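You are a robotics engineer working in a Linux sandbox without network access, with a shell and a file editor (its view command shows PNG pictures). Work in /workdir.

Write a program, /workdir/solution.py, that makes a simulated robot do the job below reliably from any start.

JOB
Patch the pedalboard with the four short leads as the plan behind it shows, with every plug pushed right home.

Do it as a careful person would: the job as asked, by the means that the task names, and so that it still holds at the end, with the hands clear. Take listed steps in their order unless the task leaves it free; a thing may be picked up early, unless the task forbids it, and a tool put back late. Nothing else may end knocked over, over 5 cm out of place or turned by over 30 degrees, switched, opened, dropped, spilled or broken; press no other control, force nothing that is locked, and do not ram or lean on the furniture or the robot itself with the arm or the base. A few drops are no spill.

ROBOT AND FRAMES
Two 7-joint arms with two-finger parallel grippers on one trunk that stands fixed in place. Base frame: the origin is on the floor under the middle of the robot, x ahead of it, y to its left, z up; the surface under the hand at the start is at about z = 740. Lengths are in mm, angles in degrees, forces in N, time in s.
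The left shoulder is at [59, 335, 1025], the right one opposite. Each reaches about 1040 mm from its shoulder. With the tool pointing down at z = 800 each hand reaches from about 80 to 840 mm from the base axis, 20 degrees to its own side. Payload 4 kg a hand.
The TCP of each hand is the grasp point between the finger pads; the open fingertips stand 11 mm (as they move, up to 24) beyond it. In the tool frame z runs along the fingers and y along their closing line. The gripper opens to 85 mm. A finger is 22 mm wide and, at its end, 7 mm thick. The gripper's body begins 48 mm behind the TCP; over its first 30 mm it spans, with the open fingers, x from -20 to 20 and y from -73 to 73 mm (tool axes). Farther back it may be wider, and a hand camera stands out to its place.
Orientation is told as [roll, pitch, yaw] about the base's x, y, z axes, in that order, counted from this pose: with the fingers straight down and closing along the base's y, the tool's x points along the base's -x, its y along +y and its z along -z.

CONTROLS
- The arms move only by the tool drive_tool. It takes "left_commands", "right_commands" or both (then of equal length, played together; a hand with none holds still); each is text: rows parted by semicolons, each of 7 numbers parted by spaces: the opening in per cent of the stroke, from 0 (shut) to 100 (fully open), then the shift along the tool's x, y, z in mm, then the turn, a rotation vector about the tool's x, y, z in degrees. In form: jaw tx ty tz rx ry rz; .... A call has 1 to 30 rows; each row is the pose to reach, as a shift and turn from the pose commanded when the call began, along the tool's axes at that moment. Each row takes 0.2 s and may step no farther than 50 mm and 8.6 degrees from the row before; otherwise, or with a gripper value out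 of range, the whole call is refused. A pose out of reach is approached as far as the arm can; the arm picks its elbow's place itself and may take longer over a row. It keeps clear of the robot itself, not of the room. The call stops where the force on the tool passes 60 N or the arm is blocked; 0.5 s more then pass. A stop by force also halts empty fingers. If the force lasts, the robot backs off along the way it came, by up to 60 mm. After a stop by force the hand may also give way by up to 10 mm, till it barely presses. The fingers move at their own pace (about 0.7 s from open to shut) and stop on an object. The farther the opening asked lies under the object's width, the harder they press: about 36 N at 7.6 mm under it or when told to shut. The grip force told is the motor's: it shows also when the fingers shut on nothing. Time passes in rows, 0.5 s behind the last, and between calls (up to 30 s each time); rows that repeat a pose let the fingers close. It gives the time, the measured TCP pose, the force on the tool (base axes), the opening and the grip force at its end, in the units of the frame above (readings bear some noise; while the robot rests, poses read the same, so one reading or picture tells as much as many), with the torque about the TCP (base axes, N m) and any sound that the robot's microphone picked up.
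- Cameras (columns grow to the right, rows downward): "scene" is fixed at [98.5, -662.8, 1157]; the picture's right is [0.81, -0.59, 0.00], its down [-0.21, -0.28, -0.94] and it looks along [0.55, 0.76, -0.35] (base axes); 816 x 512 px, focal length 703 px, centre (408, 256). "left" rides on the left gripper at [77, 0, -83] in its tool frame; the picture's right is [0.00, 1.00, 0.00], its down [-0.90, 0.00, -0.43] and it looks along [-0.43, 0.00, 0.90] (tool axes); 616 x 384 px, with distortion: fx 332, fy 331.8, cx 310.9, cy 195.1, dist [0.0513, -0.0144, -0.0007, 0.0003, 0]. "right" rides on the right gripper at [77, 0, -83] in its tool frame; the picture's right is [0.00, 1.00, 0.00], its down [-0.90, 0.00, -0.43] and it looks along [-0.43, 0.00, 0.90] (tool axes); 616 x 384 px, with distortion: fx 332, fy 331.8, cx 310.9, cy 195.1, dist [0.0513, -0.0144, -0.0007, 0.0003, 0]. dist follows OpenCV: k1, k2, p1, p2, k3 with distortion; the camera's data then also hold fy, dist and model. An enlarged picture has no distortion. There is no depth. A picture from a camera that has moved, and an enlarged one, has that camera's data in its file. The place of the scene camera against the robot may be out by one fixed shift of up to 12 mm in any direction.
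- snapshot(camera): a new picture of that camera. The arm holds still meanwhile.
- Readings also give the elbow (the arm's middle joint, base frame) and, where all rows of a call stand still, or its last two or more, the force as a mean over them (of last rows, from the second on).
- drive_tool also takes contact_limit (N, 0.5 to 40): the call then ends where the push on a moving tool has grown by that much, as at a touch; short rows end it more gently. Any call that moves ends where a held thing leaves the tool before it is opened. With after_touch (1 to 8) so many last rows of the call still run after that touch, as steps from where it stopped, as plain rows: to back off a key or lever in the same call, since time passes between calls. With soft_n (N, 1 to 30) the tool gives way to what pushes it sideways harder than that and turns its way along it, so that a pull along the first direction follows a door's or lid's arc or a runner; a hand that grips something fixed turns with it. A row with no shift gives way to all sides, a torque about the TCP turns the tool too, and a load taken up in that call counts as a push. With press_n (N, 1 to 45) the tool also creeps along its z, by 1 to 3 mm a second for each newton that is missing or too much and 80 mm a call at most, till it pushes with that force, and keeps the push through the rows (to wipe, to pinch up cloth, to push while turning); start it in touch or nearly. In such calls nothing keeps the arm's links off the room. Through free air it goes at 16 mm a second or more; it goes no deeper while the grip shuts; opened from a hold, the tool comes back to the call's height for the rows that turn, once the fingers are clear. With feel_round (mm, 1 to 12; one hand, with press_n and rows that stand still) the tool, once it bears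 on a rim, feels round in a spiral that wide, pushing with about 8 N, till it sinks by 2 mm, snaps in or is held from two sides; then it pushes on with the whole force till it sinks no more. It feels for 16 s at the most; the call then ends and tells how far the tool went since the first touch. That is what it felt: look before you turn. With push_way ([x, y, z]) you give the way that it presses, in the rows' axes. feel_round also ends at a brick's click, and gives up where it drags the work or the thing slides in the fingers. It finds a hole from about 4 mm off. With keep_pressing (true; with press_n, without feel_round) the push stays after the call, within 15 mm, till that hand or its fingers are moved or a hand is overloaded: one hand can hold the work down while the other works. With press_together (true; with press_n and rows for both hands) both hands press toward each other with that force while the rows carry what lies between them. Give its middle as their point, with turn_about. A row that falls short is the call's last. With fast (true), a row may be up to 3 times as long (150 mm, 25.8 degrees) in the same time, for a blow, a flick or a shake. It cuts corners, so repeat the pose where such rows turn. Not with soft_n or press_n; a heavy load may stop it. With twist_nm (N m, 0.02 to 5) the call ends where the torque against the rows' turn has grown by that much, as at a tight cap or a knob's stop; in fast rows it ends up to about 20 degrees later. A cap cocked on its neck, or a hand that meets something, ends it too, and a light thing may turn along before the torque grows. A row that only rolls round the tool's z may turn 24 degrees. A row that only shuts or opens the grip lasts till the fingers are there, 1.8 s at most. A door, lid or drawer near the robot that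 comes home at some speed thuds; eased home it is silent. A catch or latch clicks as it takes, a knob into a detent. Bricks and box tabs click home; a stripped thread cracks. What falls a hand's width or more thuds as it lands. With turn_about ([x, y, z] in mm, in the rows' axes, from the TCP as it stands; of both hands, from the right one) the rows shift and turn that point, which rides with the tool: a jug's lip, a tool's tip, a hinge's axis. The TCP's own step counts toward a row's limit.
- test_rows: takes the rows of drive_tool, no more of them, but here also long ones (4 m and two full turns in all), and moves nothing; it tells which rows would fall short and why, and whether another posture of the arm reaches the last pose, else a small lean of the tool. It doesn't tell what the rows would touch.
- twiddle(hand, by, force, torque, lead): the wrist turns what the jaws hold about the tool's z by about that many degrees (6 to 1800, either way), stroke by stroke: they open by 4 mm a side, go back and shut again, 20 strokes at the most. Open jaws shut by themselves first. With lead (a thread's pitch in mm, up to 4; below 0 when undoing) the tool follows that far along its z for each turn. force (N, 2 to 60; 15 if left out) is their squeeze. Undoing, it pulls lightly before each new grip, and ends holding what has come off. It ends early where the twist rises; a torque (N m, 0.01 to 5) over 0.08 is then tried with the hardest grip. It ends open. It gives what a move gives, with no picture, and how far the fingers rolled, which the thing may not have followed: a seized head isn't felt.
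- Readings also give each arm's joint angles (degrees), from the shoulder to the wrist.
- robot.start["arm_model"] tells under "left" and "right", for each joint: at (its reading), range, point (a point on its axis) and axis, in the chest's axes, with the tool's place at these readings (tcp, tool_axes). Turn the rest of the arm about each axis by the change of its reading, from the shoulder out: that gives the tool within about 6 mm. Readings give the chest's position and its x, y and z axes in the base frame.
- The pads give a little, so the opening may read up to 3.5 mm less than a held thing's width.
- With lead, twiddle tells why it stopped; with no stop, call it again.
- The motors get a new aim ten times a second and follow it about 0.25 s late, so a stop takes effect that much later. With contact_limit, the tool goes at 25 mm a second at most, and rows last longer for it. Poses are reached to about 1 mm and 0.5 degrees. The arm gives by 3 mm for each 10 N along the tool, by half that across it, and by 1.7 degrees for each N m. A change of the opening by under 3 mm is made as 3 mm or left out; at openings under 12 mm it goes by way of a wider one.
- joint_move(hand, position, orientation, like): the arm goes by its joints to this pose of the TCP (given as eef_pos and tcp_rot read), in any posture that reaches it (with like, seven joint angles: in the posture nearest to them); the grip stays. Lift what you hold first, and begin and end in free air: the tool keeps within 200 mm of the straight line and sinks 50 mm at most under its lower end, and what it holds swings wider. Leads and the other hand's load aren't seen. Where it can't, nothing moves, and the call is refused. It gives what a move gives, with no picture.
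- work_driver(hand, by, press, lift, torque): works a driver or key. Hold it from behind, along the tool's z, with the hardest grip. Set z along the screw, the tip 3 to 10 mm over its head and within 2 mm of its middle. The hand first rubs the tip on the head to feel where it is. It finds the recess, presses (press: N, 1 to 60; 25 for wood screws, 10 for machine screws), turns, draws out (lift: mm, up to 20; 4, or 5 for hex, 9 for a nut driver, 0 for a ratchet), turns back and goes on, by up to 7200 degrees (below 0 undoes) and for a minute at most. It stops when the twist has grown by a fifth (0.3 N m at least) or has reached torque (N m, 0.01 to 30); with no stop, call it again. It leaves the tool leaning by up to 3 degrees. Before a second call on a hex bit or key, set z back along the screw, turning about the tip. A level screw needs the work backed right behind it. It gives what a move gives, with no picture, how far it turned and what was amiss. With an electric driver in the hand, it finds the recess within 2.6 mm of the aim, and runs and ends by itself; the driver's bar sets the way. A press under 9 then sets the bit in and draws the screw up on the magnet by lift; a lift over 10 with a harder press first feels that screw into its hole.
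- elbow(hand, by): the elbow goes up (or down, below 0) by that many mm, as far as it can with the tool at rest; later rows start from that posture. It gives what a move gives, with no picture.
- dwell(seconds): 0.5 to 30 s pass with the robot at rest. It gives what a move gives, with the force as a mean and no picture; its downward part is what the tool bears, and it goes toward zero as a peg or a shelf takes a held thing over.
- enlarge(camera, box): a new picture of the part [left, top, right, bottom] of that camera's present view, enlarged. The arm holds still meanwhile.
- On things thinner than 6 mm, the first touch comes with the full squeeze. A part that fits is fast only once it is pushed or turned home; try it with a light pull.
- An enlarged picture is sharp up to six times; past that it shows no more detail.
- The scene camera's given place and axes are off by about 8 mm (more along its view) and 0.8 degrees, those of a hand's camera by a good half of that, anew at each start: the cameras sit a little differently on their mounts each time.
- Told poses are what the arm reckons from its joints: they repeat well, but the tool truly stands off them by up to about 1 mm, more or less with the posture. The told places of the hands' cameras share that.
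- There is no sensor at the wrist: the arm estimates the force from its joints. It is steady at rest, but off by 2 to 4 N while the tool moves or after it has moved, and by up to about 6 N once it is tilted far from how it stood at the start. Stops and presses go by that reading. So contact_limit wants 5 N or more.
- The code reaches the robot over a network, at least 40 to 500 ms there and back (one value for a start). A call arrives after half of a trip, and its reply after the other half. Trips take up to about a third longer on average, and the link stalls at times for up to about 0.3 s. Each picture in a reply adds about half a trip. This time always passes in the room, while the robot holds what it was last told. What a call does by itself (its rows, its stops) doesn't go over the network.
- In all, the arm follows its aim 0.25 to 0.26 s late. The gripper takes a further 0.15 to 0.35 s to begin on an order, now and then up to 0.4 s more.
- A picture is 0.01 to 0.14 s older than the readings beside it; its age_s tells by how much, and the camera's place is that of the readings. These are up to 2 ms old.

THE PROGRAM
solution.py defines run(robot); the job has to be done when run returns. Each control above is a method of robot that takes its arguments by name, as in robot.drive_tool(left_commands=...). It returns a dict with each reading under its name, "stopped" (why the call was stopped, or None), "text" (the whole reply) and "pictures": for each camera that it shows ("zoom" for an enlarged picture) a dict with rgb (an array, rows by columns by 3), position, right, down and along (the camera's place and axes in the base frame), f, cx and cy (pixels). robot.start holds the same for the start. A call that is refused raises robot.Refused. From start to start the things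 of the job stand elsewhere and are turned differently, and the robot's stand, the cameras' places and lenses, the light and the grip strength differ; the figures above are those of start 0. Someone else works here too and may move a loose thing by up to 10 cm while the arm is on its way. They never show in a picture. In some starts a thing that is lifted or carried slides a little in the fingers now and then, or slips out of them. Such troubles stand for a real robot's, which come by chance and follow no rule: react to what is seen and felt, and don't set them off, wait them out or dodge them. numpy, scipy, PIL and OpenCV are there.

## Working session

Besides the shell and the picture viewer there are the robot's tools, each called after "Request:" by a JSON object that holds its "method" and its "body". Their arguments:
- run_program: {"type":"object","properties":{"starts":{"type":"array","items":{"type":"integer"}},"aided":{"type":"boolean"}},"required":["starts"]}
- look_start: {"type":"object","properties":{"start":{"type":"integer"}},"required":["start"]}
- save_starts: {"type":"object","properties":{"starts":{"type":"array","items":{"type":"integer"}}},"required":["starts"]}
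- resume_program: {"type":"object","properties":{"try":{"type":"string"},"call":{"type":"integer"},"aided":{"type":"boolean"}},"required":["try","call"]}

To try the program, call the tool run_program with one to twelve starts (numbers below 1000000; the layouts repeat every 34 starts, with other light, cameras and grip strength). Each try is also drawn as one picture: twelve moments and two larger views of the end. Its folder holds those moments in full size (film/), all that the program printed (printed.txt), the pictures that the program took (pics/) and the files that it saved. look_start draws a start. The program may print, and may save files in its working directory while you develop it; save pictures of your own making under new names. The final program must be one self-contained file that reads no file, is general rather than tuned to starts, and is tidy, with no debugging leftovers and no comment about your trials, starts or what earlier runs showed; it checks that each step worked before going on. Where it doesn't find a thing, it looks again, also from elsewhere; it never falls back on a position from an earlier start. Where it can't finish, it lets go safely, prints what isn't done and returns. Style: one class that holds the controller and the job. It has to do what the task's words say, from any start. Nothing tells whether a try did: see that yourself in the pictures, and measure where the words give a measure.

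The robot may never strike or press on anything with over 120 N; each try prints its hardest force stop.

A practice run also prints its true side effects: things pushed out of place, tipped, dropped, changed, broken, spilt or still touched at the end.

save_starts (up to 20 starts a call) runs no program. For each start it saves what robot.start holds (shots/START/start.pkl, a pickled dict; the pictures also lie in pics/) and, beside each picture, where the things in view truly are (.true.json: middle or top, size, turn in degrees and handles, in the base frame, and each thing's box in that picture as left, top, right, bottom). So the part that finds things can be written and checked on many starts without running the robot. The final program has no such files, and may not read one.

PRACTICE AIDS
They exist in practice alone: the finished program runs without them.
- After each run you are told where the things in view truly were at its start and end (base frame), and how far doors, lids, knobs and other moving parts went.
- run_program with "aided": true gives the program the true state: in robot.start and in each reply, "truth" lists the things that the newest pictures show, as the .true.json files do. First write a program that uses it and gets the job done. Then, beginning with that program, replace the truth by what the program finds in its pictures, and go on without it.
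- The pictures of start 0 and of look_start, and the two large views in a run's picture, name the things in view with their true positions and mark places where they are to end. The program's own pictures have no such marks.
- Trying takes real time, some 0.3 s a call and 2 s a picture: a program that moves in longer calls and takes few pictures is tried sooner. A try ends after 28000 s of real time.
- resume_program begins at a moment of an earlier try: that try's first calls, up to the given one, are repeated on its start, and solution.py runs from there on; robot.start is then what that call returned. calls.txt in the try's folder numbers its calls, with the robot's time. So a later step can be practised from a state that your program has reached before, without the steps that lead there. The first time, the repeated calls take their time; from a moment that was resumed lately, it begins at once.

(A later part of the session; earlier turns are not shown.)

View /workdir/runs/025_start74/film.png

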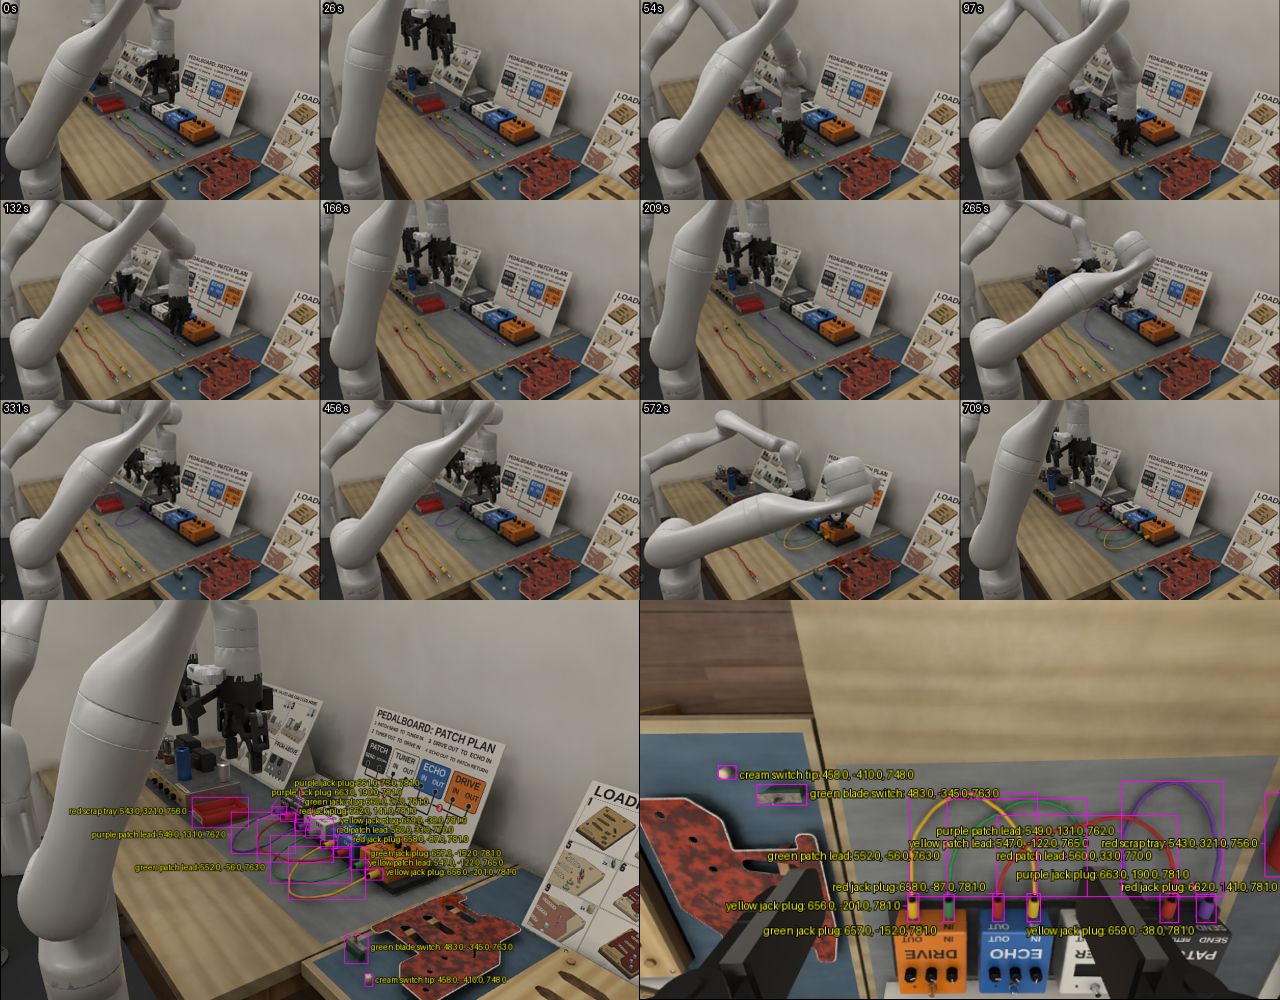

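Request:
{"method": "run_program", "body": {"starts": [75,76,77,78,79,80,81,82,83,84], "aided": false}}

```text
start 75: the program ran to its end; ended at 739 s after 446 calls; force stops 0; side effects: none; picture: runs/026_start75/film.png
truly, at the start (base frame, mm): red patch lead middle [511.0, -18.0, 743.0]; red jack plug middle [522.0, 189.0, 747.0], turned 157.0 degrees; red jack plug middle [502.0, -225.0, 747.0], turned 166.0 degrees; yellow patch lead middle [595.0, -7.0, 743.0]; yellow jack plug middle [597.0, 200.0, 747.0], turned 174.0 degrees; yellow jack plug middle [593.0, -214.0, 747.0], turned 3.0 degrees; green patch lead middle [631.0, -16.0, 743.0]; green jack plug middle [631.0, 191.0, 747.0], turned 163.0 degrees; green jack plug middle [631.0, -223.0, 747.0], turned 21.0 degrees; purple patch lead middle [692.0, 66.0, 743.0]; purple jack plug middle [715.0, 272.0, 748.0], turned 89.0 degrees; purple jack plug middle [667.0, -139.0, 747.0], turned 21.0 degrees; green blade switch middle [533.0, -345.0, 763.0], turned -90.0 degrees; red scrap tray middle [598.0, 320.0, 756.0], turned -90.0 degrees; cream switch tip middle [508.0, -410.0, 748.0], turned -90.0 degrees; blue shielding can middle [575.0, 515.0, 841.0], turned -90.0 degrees
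truly, at the end (base frame, mm): red patch lead middle [605.0, 2.0, 771.0]; red jack plug middle [696.0, 120.0, 781.0], turned -84.0 degrees; red jack plug middle [714.0, -107.0, 781.0], turned -87.0 degrees; yellow patch lead middle [607.0, -154.0, 766.0]; yellow jack plug middle [710.0, -59.0, 781.0], turned -85.0 degrees; yellow jack plug middle [723.0, -221.0, 781.0], turned -88.0 degrees; green patch lead middle [605.0, -88.0, 763.0]; green jack plug middle [705.0, 6.0, 781.0], turned -85.0 degrees; green jack plug middle [719.0, -173.0, 781.0], turned -87.0 degrees; purple patch lead middle [584.0, 99.0, 762.0]; purple jack plug middle [692.0, 168.0, 781.0], turned -84.0 degrees; purple jack plug middle [701.0, 54.0, 781.0], turned -86.0 degrees; green blade switch middle [533.0, -345.0, 763.0], turned -90.0 degrees; cream switch tip middle [508.0, -410.0, 748.0], turned -90.0 degrees; red scrap tray middle [598.0, 320.0, 756.0], turned -90.0 degrees; red pickguard middle [672.0, -418.0, 763.0], turned -90.0 degrees

start 76: the program ran to its end; ended at 646 s after 403 calls; force stops 0; side effects: none; picture: runs/026_start76/film.png
truly, at the start (base frame, mm): red patch lead middle [480.0, 16.0, 743.0]; red jack plug middle [489.0, 222.0, 747.0], turned 158.0 degrees; red jack plug middle [472.0, -191.0, 747.0], turned 167.0 degrees; yellow patch lead middle [545.0, -29.0, 743.0]; yellow jack plug middle [542.0, 178.0, 747.0], turned 175.0 degrees; yellow jack plug middle [549.0, -236.0, 747.0], turned 4.0 degrees; green patch lead middle [595.0, -5.0, 743.0]; green jack plug middle [596.0, 202.0, 747.0], turned 163.0 degrees; green jack plug middle [595.0, -212.0, 747.0], turned 18.0 degrees; purple patch lead middle [625.0, -6.0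, 743.0]; purple jack plug middle [625.0, 201.0, 747.0], turned 174.0 degrees; purple jack plug middle [625.0, -213.0, 747.0], turned 3.0 degrees; green blade switch middle [483.0, -345.0, 763.0], turned -90.0 degrees; cream switch tip middle [458.0, -410.0, 748.0], turned -90.0 degrees; red pickguard middle [622.0, -418.0, 763.0], turned -90.0 degrees; pickguard rest middle [641.0, -403.0, 751.0], turned -90.0 degrees
truly, at the end (base frame, mm): red patch lead middle [563.0, 36.0, 770.0]; red jack plug middle [657.0, 151.0, 781.0], turned -84.0 degrees; red jack plug middle [669.0, -77.0, 781.0], turned -88.0 degrees; yellow patch lead middle [561.0, -120.0, 765.0]; yellow jack plug middle [667.0, -29.0, 781.0], turned -86.0 degrees; yellow jack plug middle [675.0, -191.0, 781.0], turned -88.0 degrees; green patch lead middle [561.0, -54.0, 763.0]; green jack plug middle [663.0, 37.0, 781.0], turned -86.0 degrees; green jack plug middle [673.0, -143.0, 781.0], turned -89.0 degrees; purple patch lead middle [545.0, 132.0, 762.0]; purple jack plug middle [654.0, 199.0, 781.0], turned -82.0 degrees; purple jack plug middle [660.0, 85.0, 781.0], turned -88.0 degrees; green blade switch middle [483.0, -345.0, 763.0], turned -90.0 degrees; red scrap tray middle [548.0, 320.0, 756.0], turned -90.0 degrees; cream switch tip middle [458.0, -410.0, 748.0], turned -90.0 degrees

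start 77: the program ran to its end; ended at 698 s after 394 calls; force stops 0; side effects: none; picture: runs/026_start77/film.png
truly, at the start (base frame, mm): red patch lead middle [463.0, -33.0, 743.0]; red jack plug middle [463.0, 174.0, 747.0], turned 160.0 degrees; red jack plug middle [462.0, -240.0, 747.0], turned 169.0 degrees; yellow patch lead middle [525.0, -21.0, 743.0]; yellow jack plug middle [519.0, 185.0, 747.0], turned 176.0 degrees; yellow jack plug middle [530.0, -228.0, 747.0], turned 5.0 degrees; green patch lead middle [582.0, -36.0, 743.0]; green jack plug middle [593.0, 171.0, 747.0], turned 160.0 degrees; green jack plug middle [571.0, -243.0, 747.0], turned 15.0 degrees; purple patch lead middle [632.0, -20.0, 743.0]; purple jack plug middle [631.0, 187.0, 747.0], turned 174.0 degrees; purple jack plug middle [632.0, -227.0, 747.0], turned 3.0 degrees; red scrap tray middle [548.0, 320.0, 756.0], turned -90.0 degrees; blue shielding can middle [525.0, 515.0, 841.0], turned -90.0 degrees; dead white valve middle [525.0, 515.0, 839.0], turned -90.0 degrees; green blade switch middle [483.0, -345.0, 763.0], turned -90.0 degrees
truly, at the end (base frame, mm): red patch lead middle [550.0, 39.0, 770.0]; red jack plug middle [650.0, 149.0, 781.0], turned -88.0 degrees; red jack plug middle [650.0, -79.0, 781.0], turned -91.0 degrees; yellow patch lead middle [540.0, -117.0, 765.0]; yellow jack plug middle [650.0, -31.0, 781.0], turned -88.0 degrees; yellow jack plug middle [650.0, -193.0, 781.0], turned -99.0 degrees; green patch lead middle [543.0, -50.0, 762.0]; green jack plug middle [650.0, 35.0, 781.0], turned -89.0 degrees; green jack plug middle [650.0, -145.0, 781.0], turned -92.0 degrees; purple patch lead middle [537.0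, 136.0, 762.0]; purple jack plug middle [650.0, 197.0, 781.0], turned -89.0 degrees; purple jack plug middle [650.0, 83.0, 781.0], turned -90.0 degrees; green blade switch middle [483.0, -345.0, 763.0], turned -90.0 degrees; red scrap tray middle [548.0, 320.0, 756.0], turned -90.0 degrees; cream switch tip middle [458.0, -410.0, 748.0], turned -90.0 degrees

start 78: the program ran to its end; ended at 655 s after 394 calls; force stops 0; side effects: none; picture: runs/026_start78/film.png
truly, at the start (base frame, mm): red patch lead middle [449.0, -30.0, 743.0]; red jack plug middle [413.0, 174.0, 747.0], turned 170.0 degrees; red jack plug middle [486.0, -234.0, 747.0], turned 179.0 degrees; yellow patch lead middle [520.0, 8.0, 743.0]; yellow jack plug middle [498.0, 214.0, 747.0], turned -180.0 degrees; yellow jack plug middle [542.0, -198.0, 747.0], turned 9.0 degrees; green patch lead middle [584.0, -5.0, 743.0]; green jack plug middle [587.0, 202.0, 747.0], turned 162.0 degrees; green jack plug middle [581.0, -212.0, 747.0], turned 17.0 degrees; purple patch lead middle [636.0, -29.0, 743.0]; purple jack plug middle [640.0, 178.0, 747.0], turned 173.0 degrees; purple jack plug middle [632.0, -236.0, 747.0], turned 2.0 degrees; green blade switch middle [483.0, -345.0, 763.0], turned -90.0 degrees; cream switch tip middle [458.0, -410.0, 748.0], turned -90.0 degrees; red pickguard middle [622.0, -418.0, 763.0], turned -90.0 degrees; pickguard rest middle [641.0, -403.0, 751.0], turned -90.0 degrees
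truly, at the end (base frame, mm): red patch lead middle [571.0, 54.0, 770.0]; red jack plug middle [676.0, 159.0, 781.0], turned -89.0 degrees; red jack plug middle [666.0, -69.0, 781.0], turned -94.0 degrees; yellow patch lead middle [554.0, -102.0, 765.0]; yellow jack plug middle [668.0, -21.0, 781.0], turned -92.0 degrees; yellow jack plug middle [661.0, -183.0, 781.0], turned -94.0 degrees; green patch lead middle [561.0, -35.0, 762.0]; green jack plug middle [671.0, 45.0, 781.0], turned -92.0 degrees; green jack plug middle [663.0, -135.0, 781.0], turned -94.0 degrees; purple patch lead middle [563.0, 151.0, 762.0]; purple jack plug middle [678.0, 207.0, 781.0], turned -91.0 degrees; purple jack plug middle [673.0, 93.0, 781.0], turned -93.0 degrees; red scrap tray middle [548.0, 320.0, 756.0], turned -90.0 degrees; green blade switch middle [483.0, -345.0, 763.0], turned -90.0 degrees; blue shielding can middle [525.0, 515.0, 841.0], turned -90.0 degrees; cream switch tip middle [458.0, -410.0, 748.0], turned -90.0 degrees

start 79: the program ran to its end; ended at 793 s after 400 calls; force stops 0; side effects: none; picture: runs/026_start79/film.png
truly, at the start (base frame, mm): red patch lead middle [496.0, -132.0, 743.0]; red jack plug middle [454.0, 71.0, 747.0], turned 172.0 degrees; red jack plug middle [538.0, -334.0, 747.0], turned -179.0 degrees; yellow patch lead middle [589.0, -131.0, 743.0]; yellow jack plug middle [597.0, 75.0, 747.0], turned 172.0 degrees; yellow jack plug middle [580.0, -338.0, 747.0], turned 1.0 degrees; green patch lead middle [639.0, -104.0, 743.0]; green jack plug middle [634.0, 102.0, 747.0], turned 165.0 degrees; green jack plug middle [645.0, -311.0, 747.0], turned 20.0 degrees; purple patch lead middle [675.0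, -106.0, 743.0]; purple jack plug middle [675.0, 101.0, 747.0], turned 174.0 degrees; purple jack plug middle [675.0, -313.0, 747.0], turned 3.0 degrees; green blade switch middle [533.0, -445.0, 763.0], turned -90.0 degrees; cream switch tip middle [508.0, -510.0, 748.0], turned -90.0 degrees; red pickguard middle [672.0, -518.0, 763.0], turned -90.0 degrees; pickguard rest middle [690.0, -504.0, 751.0], turned -90.0 degrees
truly, at the end (base frame, mm): red patch lead middle [602.0, -88.0, 770.0]; red jack plug middle [697.0, 27.0, 781.0], turned -85.0 degrees; red jack plug middle [708.0, -201.0, 781.0], turned -89.0 degrees; yellow patch lead middle [600.0, -245.0, 765.0]; yellow jack plug middle [706.0, -153.0, 781.0], turned -87.0 degrees; yellow jack plug middle [713.0, -315.0, 781.0], turned -90.0 degrees; green patch lead middle [600.0, -178.0, 763.0]; green jack plug middle [702.0, -87.0, 781.0], turned -86.0 degrees; green jack plug middle [711.0, -267.0, 781.0], turned -89.0 degrees; purple patch lead middle [585.0, 8.0, 762.0]; purple jack plug middle [695.0, 75.0, 781.0], turned -85.0 degrees; purple jack plug middle [700.0, -39.0, 781.0], turned -88.0 degrees; green blade switch middle [533.0, -445.0, 763.0], turned -90.0 degrees; cream switch tip middle [508.0, -510.0, 748.0], turned -90.0 degrees; red scrap tray middle [598.0, 220.0, 756.0], turned -90.0 degrees

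start 80: the program ran to its end; ended at 674 s after 395 calls; force stops 0; side effects: none; picture: runs/026_start80/film.png
truly, at the start (base frame, mm): red patch lead middle [464.0, 44.0, 743.0]; red jack plug middle [445.0, 250.0, 747.0], turned 165.0 degrees; red jack plug middle [483.0, -162.0, 747.0], turned 174.0 degrees; yellow patch lead middle [521.0, 0.0, 743.0]; yellow jack plug middle [512.0, 206.0, 747.0], turned 177.0 degrees; yellow jack plug middle [530.0, -207.0, 747.0], turned 6.0 degrees; green patch lead middle [590.0, -16.0, 743.0]; green jack plug middle [594.0, 191.0, 747.0], turned 160.0 degrees; green jack plug middle [586.0, -223.0, 747.0], turned 21.0 degrees; purple patch lead middle [628.0, 76.0, 743.0]; purple jack plug middle [645.0, 282.0, 747.0], turned 170.0 degrees; purple jack plug middle [610.0, -130.0, 747.0], turned -2.0 degrees; red scrap tray middle [548.0, 320.0, 756.0], turned -90.0 degrees; green blade switch middle [483.0, -345.0, 763.0], turned -90.0 degrees; cream switch tip middle [458.0, -410.0, 748.0], turned -90.0 degrees; blue shielding can middle [525.0, 515.0, 841.0], turned -90.0 degrees
truly, at the end (base frame, mm): red patch lead middle [572.0, 68.0, 771.0]; red jack plug middle [674.0, 176.0, 781.0], turned -89.0 degrees; red jack plug middle [670.0, -52.0, 781.0], turned -92.0 degrees; yellow patch lead middle [559.0, -88.0, 765.0]; yellow jack plug middle [670.0, -4.0, 781.0], turned -90.0 degrees; yellow jack plug middle [667.0, -166.0, 781.0], turned -94.0 degrees; green patch lead middle [563.0, -21.0, 763.0]; green jack plug middle [672.0, 62.0, 781.0], turned -90.0 degrees; green jack plug middle [668.0, -118.0, 781.0], turned -95.0 degrees; purple patch lead middle [560.0, 166.0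, 762.0]; purple jack plug middle [674.0, 224.0, 781.0], turned -90.0 degrees; purple jack plug middle [672.0, 110.0, 781.0], turned -91.0 degrees; red scrap tray middle [533.0, 326.0, 756.0], turned -95.0 degrees; green blade switch middle [483.0, -345.0, 763.0], turned -90.0 degrees; blue shielding can middle [525.0, 515.0, 841.0], turned -90.0 degrees; cream switch tip middle [458.0, -410.0, 748.0], turned -90.0 degrees

start 81: the program ran to its end; ended at 741 s after 400 calls; force stops 0; side effects: none; picture: runs/026_start81/film.png
truly, at the start (base frame, mm): red patch lead middle [517.0, -110.0, 743.0]; red jack plug middle [524.0, 97.0, 747.0], turned 158.0 degrees; red jack plug middle [511.0, -317.0, 747.0], turned 167.0 degrees; yellow patch lead middle [583.0, -105.0, 743.0]; yellow jack plug middle [581.0, 102.0, 747.0], turned 175.0 degrees; yellow jack plug middle [585.0, -312.0, 747.0], turned 4.0 degrees; green patch lead middle [642.0, -115.0, 743.0]; green jack plug middle [642.0, 92.0, 747.0], turned 163.0 degrees; green jack plug middle [641.0, -322.0, 747.0], turned 18.0 degrees; purple patch lead middle [678.0, -91.0, 743.0]; purple jack plug middle [682.0, 116.0, 747.0], turned 173.0 degrees; purple jack plug middle [675.0, -298.0, 747.0], turned 2.0 degrees; red scrap tray middle [598.0, 220.0, 756.0], turned -90.0 degrees; green blade switch middle [533.0, -445.0, 763.0], turned -90.0 degrees; blue shielding can middle [575.0, 415.0, 841.0], turned -90.0 degrees; dead white valve middle [575.0, 415.0, 839.0], turned -90.0 degrees
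truly, at the end (base frame, mm): red patch lead middle [610.0, -36.0, 770.0]; red jack plug middle [707.0, 77.0, 781.0], turned -85.0 degrees; red jack plug middle [714.0, -151.0, 781.0], turned -89.0 degrees; yellow patch lead middle [605.0, -192.0, 765.0]; yellow jack plug middle [712.0, -103.0, 781.0], turned -88.0 degrees; yellow jack plug middle [717.0, -265.0, 781.0], turned -92.0 degrees; green patch lead middle [606.0, -125.0, 762.0]; green jack plug middle [710.0, -37.0, 781.0], turned -87.0 degrees; green jack plug middle [716.0, -217.0, 781.0], turned -91.0 degrees; purple patch lead middle [594.0, 61.0, 762.0]; purple jack plug middle [706.0, 125.0, 781.0], turned -87.0 degrees; purple jack plug middle [709.0, 11.0, 781.0], turned -89.0 degrees; red scrap tray middle [598.0, 220.0, 756.0], turned -90.0 degrees; green blade switch middle [533.0, -445.0, 763.0], turned -90.0 degrees; cream switch tip middle [508.0, -510.0, 748.0], turned -90.0 degrees; blue shielding can middle [575.0, 415.0, 841.0], turned -90.0 degrees

start 82: the program ran to its end; ended at 760 s after 437 calls; force stops 0; side effects: none; picture: runs/026_start82/film.png
truly, at the start (base frame, mm): red patch lead middle [454.0, -64.0, 743.0]; red jack plug middle [431.0, 142.0, 747.0], turned 166.0 degrees; red jack plug middle [477.0, -269.0, 747.0], turned 175.0 degrees; yellow patch lead middle [534.0, -97.0, 743.0]; yellow jack plug middle [538.0, 110.0, 747.0], turned 173.0 degrees; yellow jack plug middle [529.0, -304.0, 747.0], turned 2.0 degrees; green patch lead middle [586.0, -88.0, 743.0]; green jack plug middle [593.0, 119.0, 747.0], turned 159.0 degrees; green jack plug middle [580.0, -295.0, 747.0], turned 20.0 degrees; purple patch lead middle [660.0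, 9.0, 743.0]; purple jack plug middle [709.0, 210.0, 747.0], turned -8.0 degrees; purple jack plug middle [610.0, -192.0, 747.0], turned 156.0 degrees; green blade switch middle [483.0, -445.0, 763.0], turned -90.0 degrees; cream switch tip middle [458.0, -510.0, 748.0], turned -90.0 degrees; red pickguard middle [622.0, -518.0, 763.0], turned -90.0 degrees; red scrap tray middle [548.0, 220.0, 756.0], turned -90.0 degrees
truly, at the end (base frame, mm): red patch lead middle [572.0, -78.0, 771.0]; red jack plug middle [672.0, 32.0, 781.0], turned -88.0 degrees; red jack plug middle [671.0, -196.0, 781.0], turned -90.0 degrees; yellow patch lead middle [561.0, -233.0, 766.0]; yellow jack plug middle [671.0, -148.0, 781.0], turned -90.0 degrees; yellow jack plug middle [671.0, -310.0, 781.0], turned -92.0 degrees; green patch lead middle [565.0, -167.0, 763.0]; green jack plug middle [672.0, -82.0, 781.0], turned -90.0 degrees; green jack plug middle [671.0, -262.0, 781.0], turned -92.0 degrees; purple patch lead middle [559.0, 20.0, 762.0]; purple jack plug middle [672.0, 80.0, 781.0], turned -87.0 degrees; purple jack plug middle [672.0, -34.0, 781.0], turned -91.0 degrees; green blade switch middle [483.0, -445.0, 763.0], turned -90.0 degrees; red scrap tray middle [548.0, 220.0, 756.0], turned -90.0 degrees; cream switch tip middle [458.0, -510.0, 748.0], turned -90.0 degrees

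start 83: the program ran to its end; ended at 709 s after 397 calls; force stops 0; side effects: none; picture: runs/026_start83/film.png
truly, at the start (base frame, mm): red patch lead middle [455.0, 10.0, 743.0]; red jack plug middle [490.0, 214.0, 747.0], turned 150.0 degrees; red jack plug middle [420.0, -194.0, 747.0], turned 159.0 degrees; yellow patch lead middle [526.0, -25.0, 743.0]; yellow jack plug middle [527.0, 182.0, 747.0], turned 174.0 degrees; yellow jack plug middle [525.0, -232.0, 747.0], turned 3.0 degrees; green patch lead middle [572.0, 11.0, 743.0]; green jack plug middle [572.0, 218.0, 747.0], turned 163.0 degrees; green jack plug middle [571.0, -196.0, 747.0], turned 18.0 degrees; purple patch lead middle [618.0, -24.0, 743.0]; purple jack plug middle [614.0, 183.0, 747.0], turned 175.0 degrees; purple jack plug middle [623.0, -231.0, 747.0], turned 4.0 degrees; green blade switch middle [483.0, -345.0, 763.0], turned -90.0 degrees; cream switch tip middle [458.0, -410.0, 748.0], turned -90.0 degrees; red pickguard middle [622.0, -418.0, 763.0], turned -90.0 degrees; pickguard rest middle [641.0, -403.0, 751.0], turned -90.0 degrees
truly, at the end (base frame, mm): red patch lead middle [559.0, 47.0, 770.0]; red jack plug middle [664.0, 153.0, 781.0], turned -90.0 degrees; red jack plug middle [654.0, -75.0, 781.0], turned -94.0 degrees; yellow patch lead middle [543.0, -108.0, 765.0]; yellow jack plug middle [656.0, -27.0, 781.0], turned -92.0 degrees; yellow jack plug middle [649.0, -189.0, 781.0], turned -95.0 degrees; green patch lead middle [549.0, -42.0, 763.0]; green jack plug middle [659.0, 39.0, 781.0], turned -92.0 degrees; green jack plug middle [651.0, -141.0, 781.0], turned -95.0 degrees; purple patch lead middle [551.0, 145.0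, 762.0]; purple jack plug middle [666.0, 201.0, 781.0], turned -91.0 degrees; purple jack plug middle [661.0, 87.0, 781.0], turned -93.0 degrees; red scrap tray middle [548.0, 320.0, 756.0], turned -90.0 degrees; green blade switch middle [483.0, -345.0, 763.0], turned -90.0 degrees; cream switch tip middle [458.0, -410.0, 748.0], turned -90.0 degrees; blue shielding can middle [525.0, 515.0, 841.0], turned -90.0 degrees

start 84: the program ran to its end; ended at 638 s after 395 calls; force stops 0; side effects: none; picture: runs/026_start84/film.png
truly, at the start (base frame, mm): red patch lead middle [461.0, -37.0, 743.0]; red jack plug middle [468.0, 170.0, 747.0], turned 158.0 degrees; red jack plug middle [454.0, -244.0, 747.0], turned 167.0 degrees; yellow patch lead middle [518.0, -31.0, 743.0]; yellow jack plug middle [507.0, 176.0, 747.0], turned 177.0 degrees; yellow jack plug middle [528.0, -238.0, 747.0], turned 6.0 degrees; green patch lead middle [565.0, 3.0, 743.0]; green jack plug middle [564.0, 210.0, 747.0], turned 164.0 degrees; green jack plug middle [567.0, -204.0, 747.0], turned 19.0 degrees; purple patch lead middle [652.0, 106.0, 743.0]; purple jack plug middle [659.0, 312.0, 747.0], turned 172.0 degrees; purple jack plug middle [644.0, -101.0, 747.0], turned 1.0 degrees; green blade switch middle [483.0, -345.0, 763.0], turned -90.0 degrees; red scrap tray middle [548.0, 320.0, 756.0], turned -90.0 degrees; cream switch tip middle [458.0, -410.0, 748.0], turned -90.0 degrees; blue shielding can middle [525.0, 515.0, 841.0], turned -90.0 degrees
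truly, at the end (base frame, mm): red patch lead middle [573.0, 43.0, 770.0]; red jack plug middle [675.0, 152.0, 781.0], turned -88.0 degrees; red jack plug middle [671.0, -76.0, 781.0], turned -92.0 degrees; yellow patch lead middle [560.0, -112.0, 765.0]; yellow jack plug middle [672.0, -28.0, 781.0], turned -90.0 degrees; yellow jack plug middle [669.0, -190.0, 781.0], turned -94.0 degrees; green patch lead middle [565.0, -46.0, 762.0]; green jack plug middle [673.0, 38.0, 781.0], turned -90.0 degrees; green jack plug middle [670.0, -142.0, 781.0], turned -93.0 degrees; purple patch lead middle [561.0, 141.0, 762.0]; purple jack plug middle [676.0, 200.0, 781.0], turned -89.0 degrees; purple jack plug middle [674.0, 86.0, 781.0], turned -91.0 degrees; green blade switch middle [483.0, -345.0, 763.0], turned -90.0 degrees; red scrap tray middle [548.0, 320.0, 756.0], turned -90.0 degrees; cream switch tip middle [458.0, -410.0, 748.0], turned -90.0 degrees; blue shielding can middle [525.0, 515.0, 841.0], turned -90.0 degrees
```

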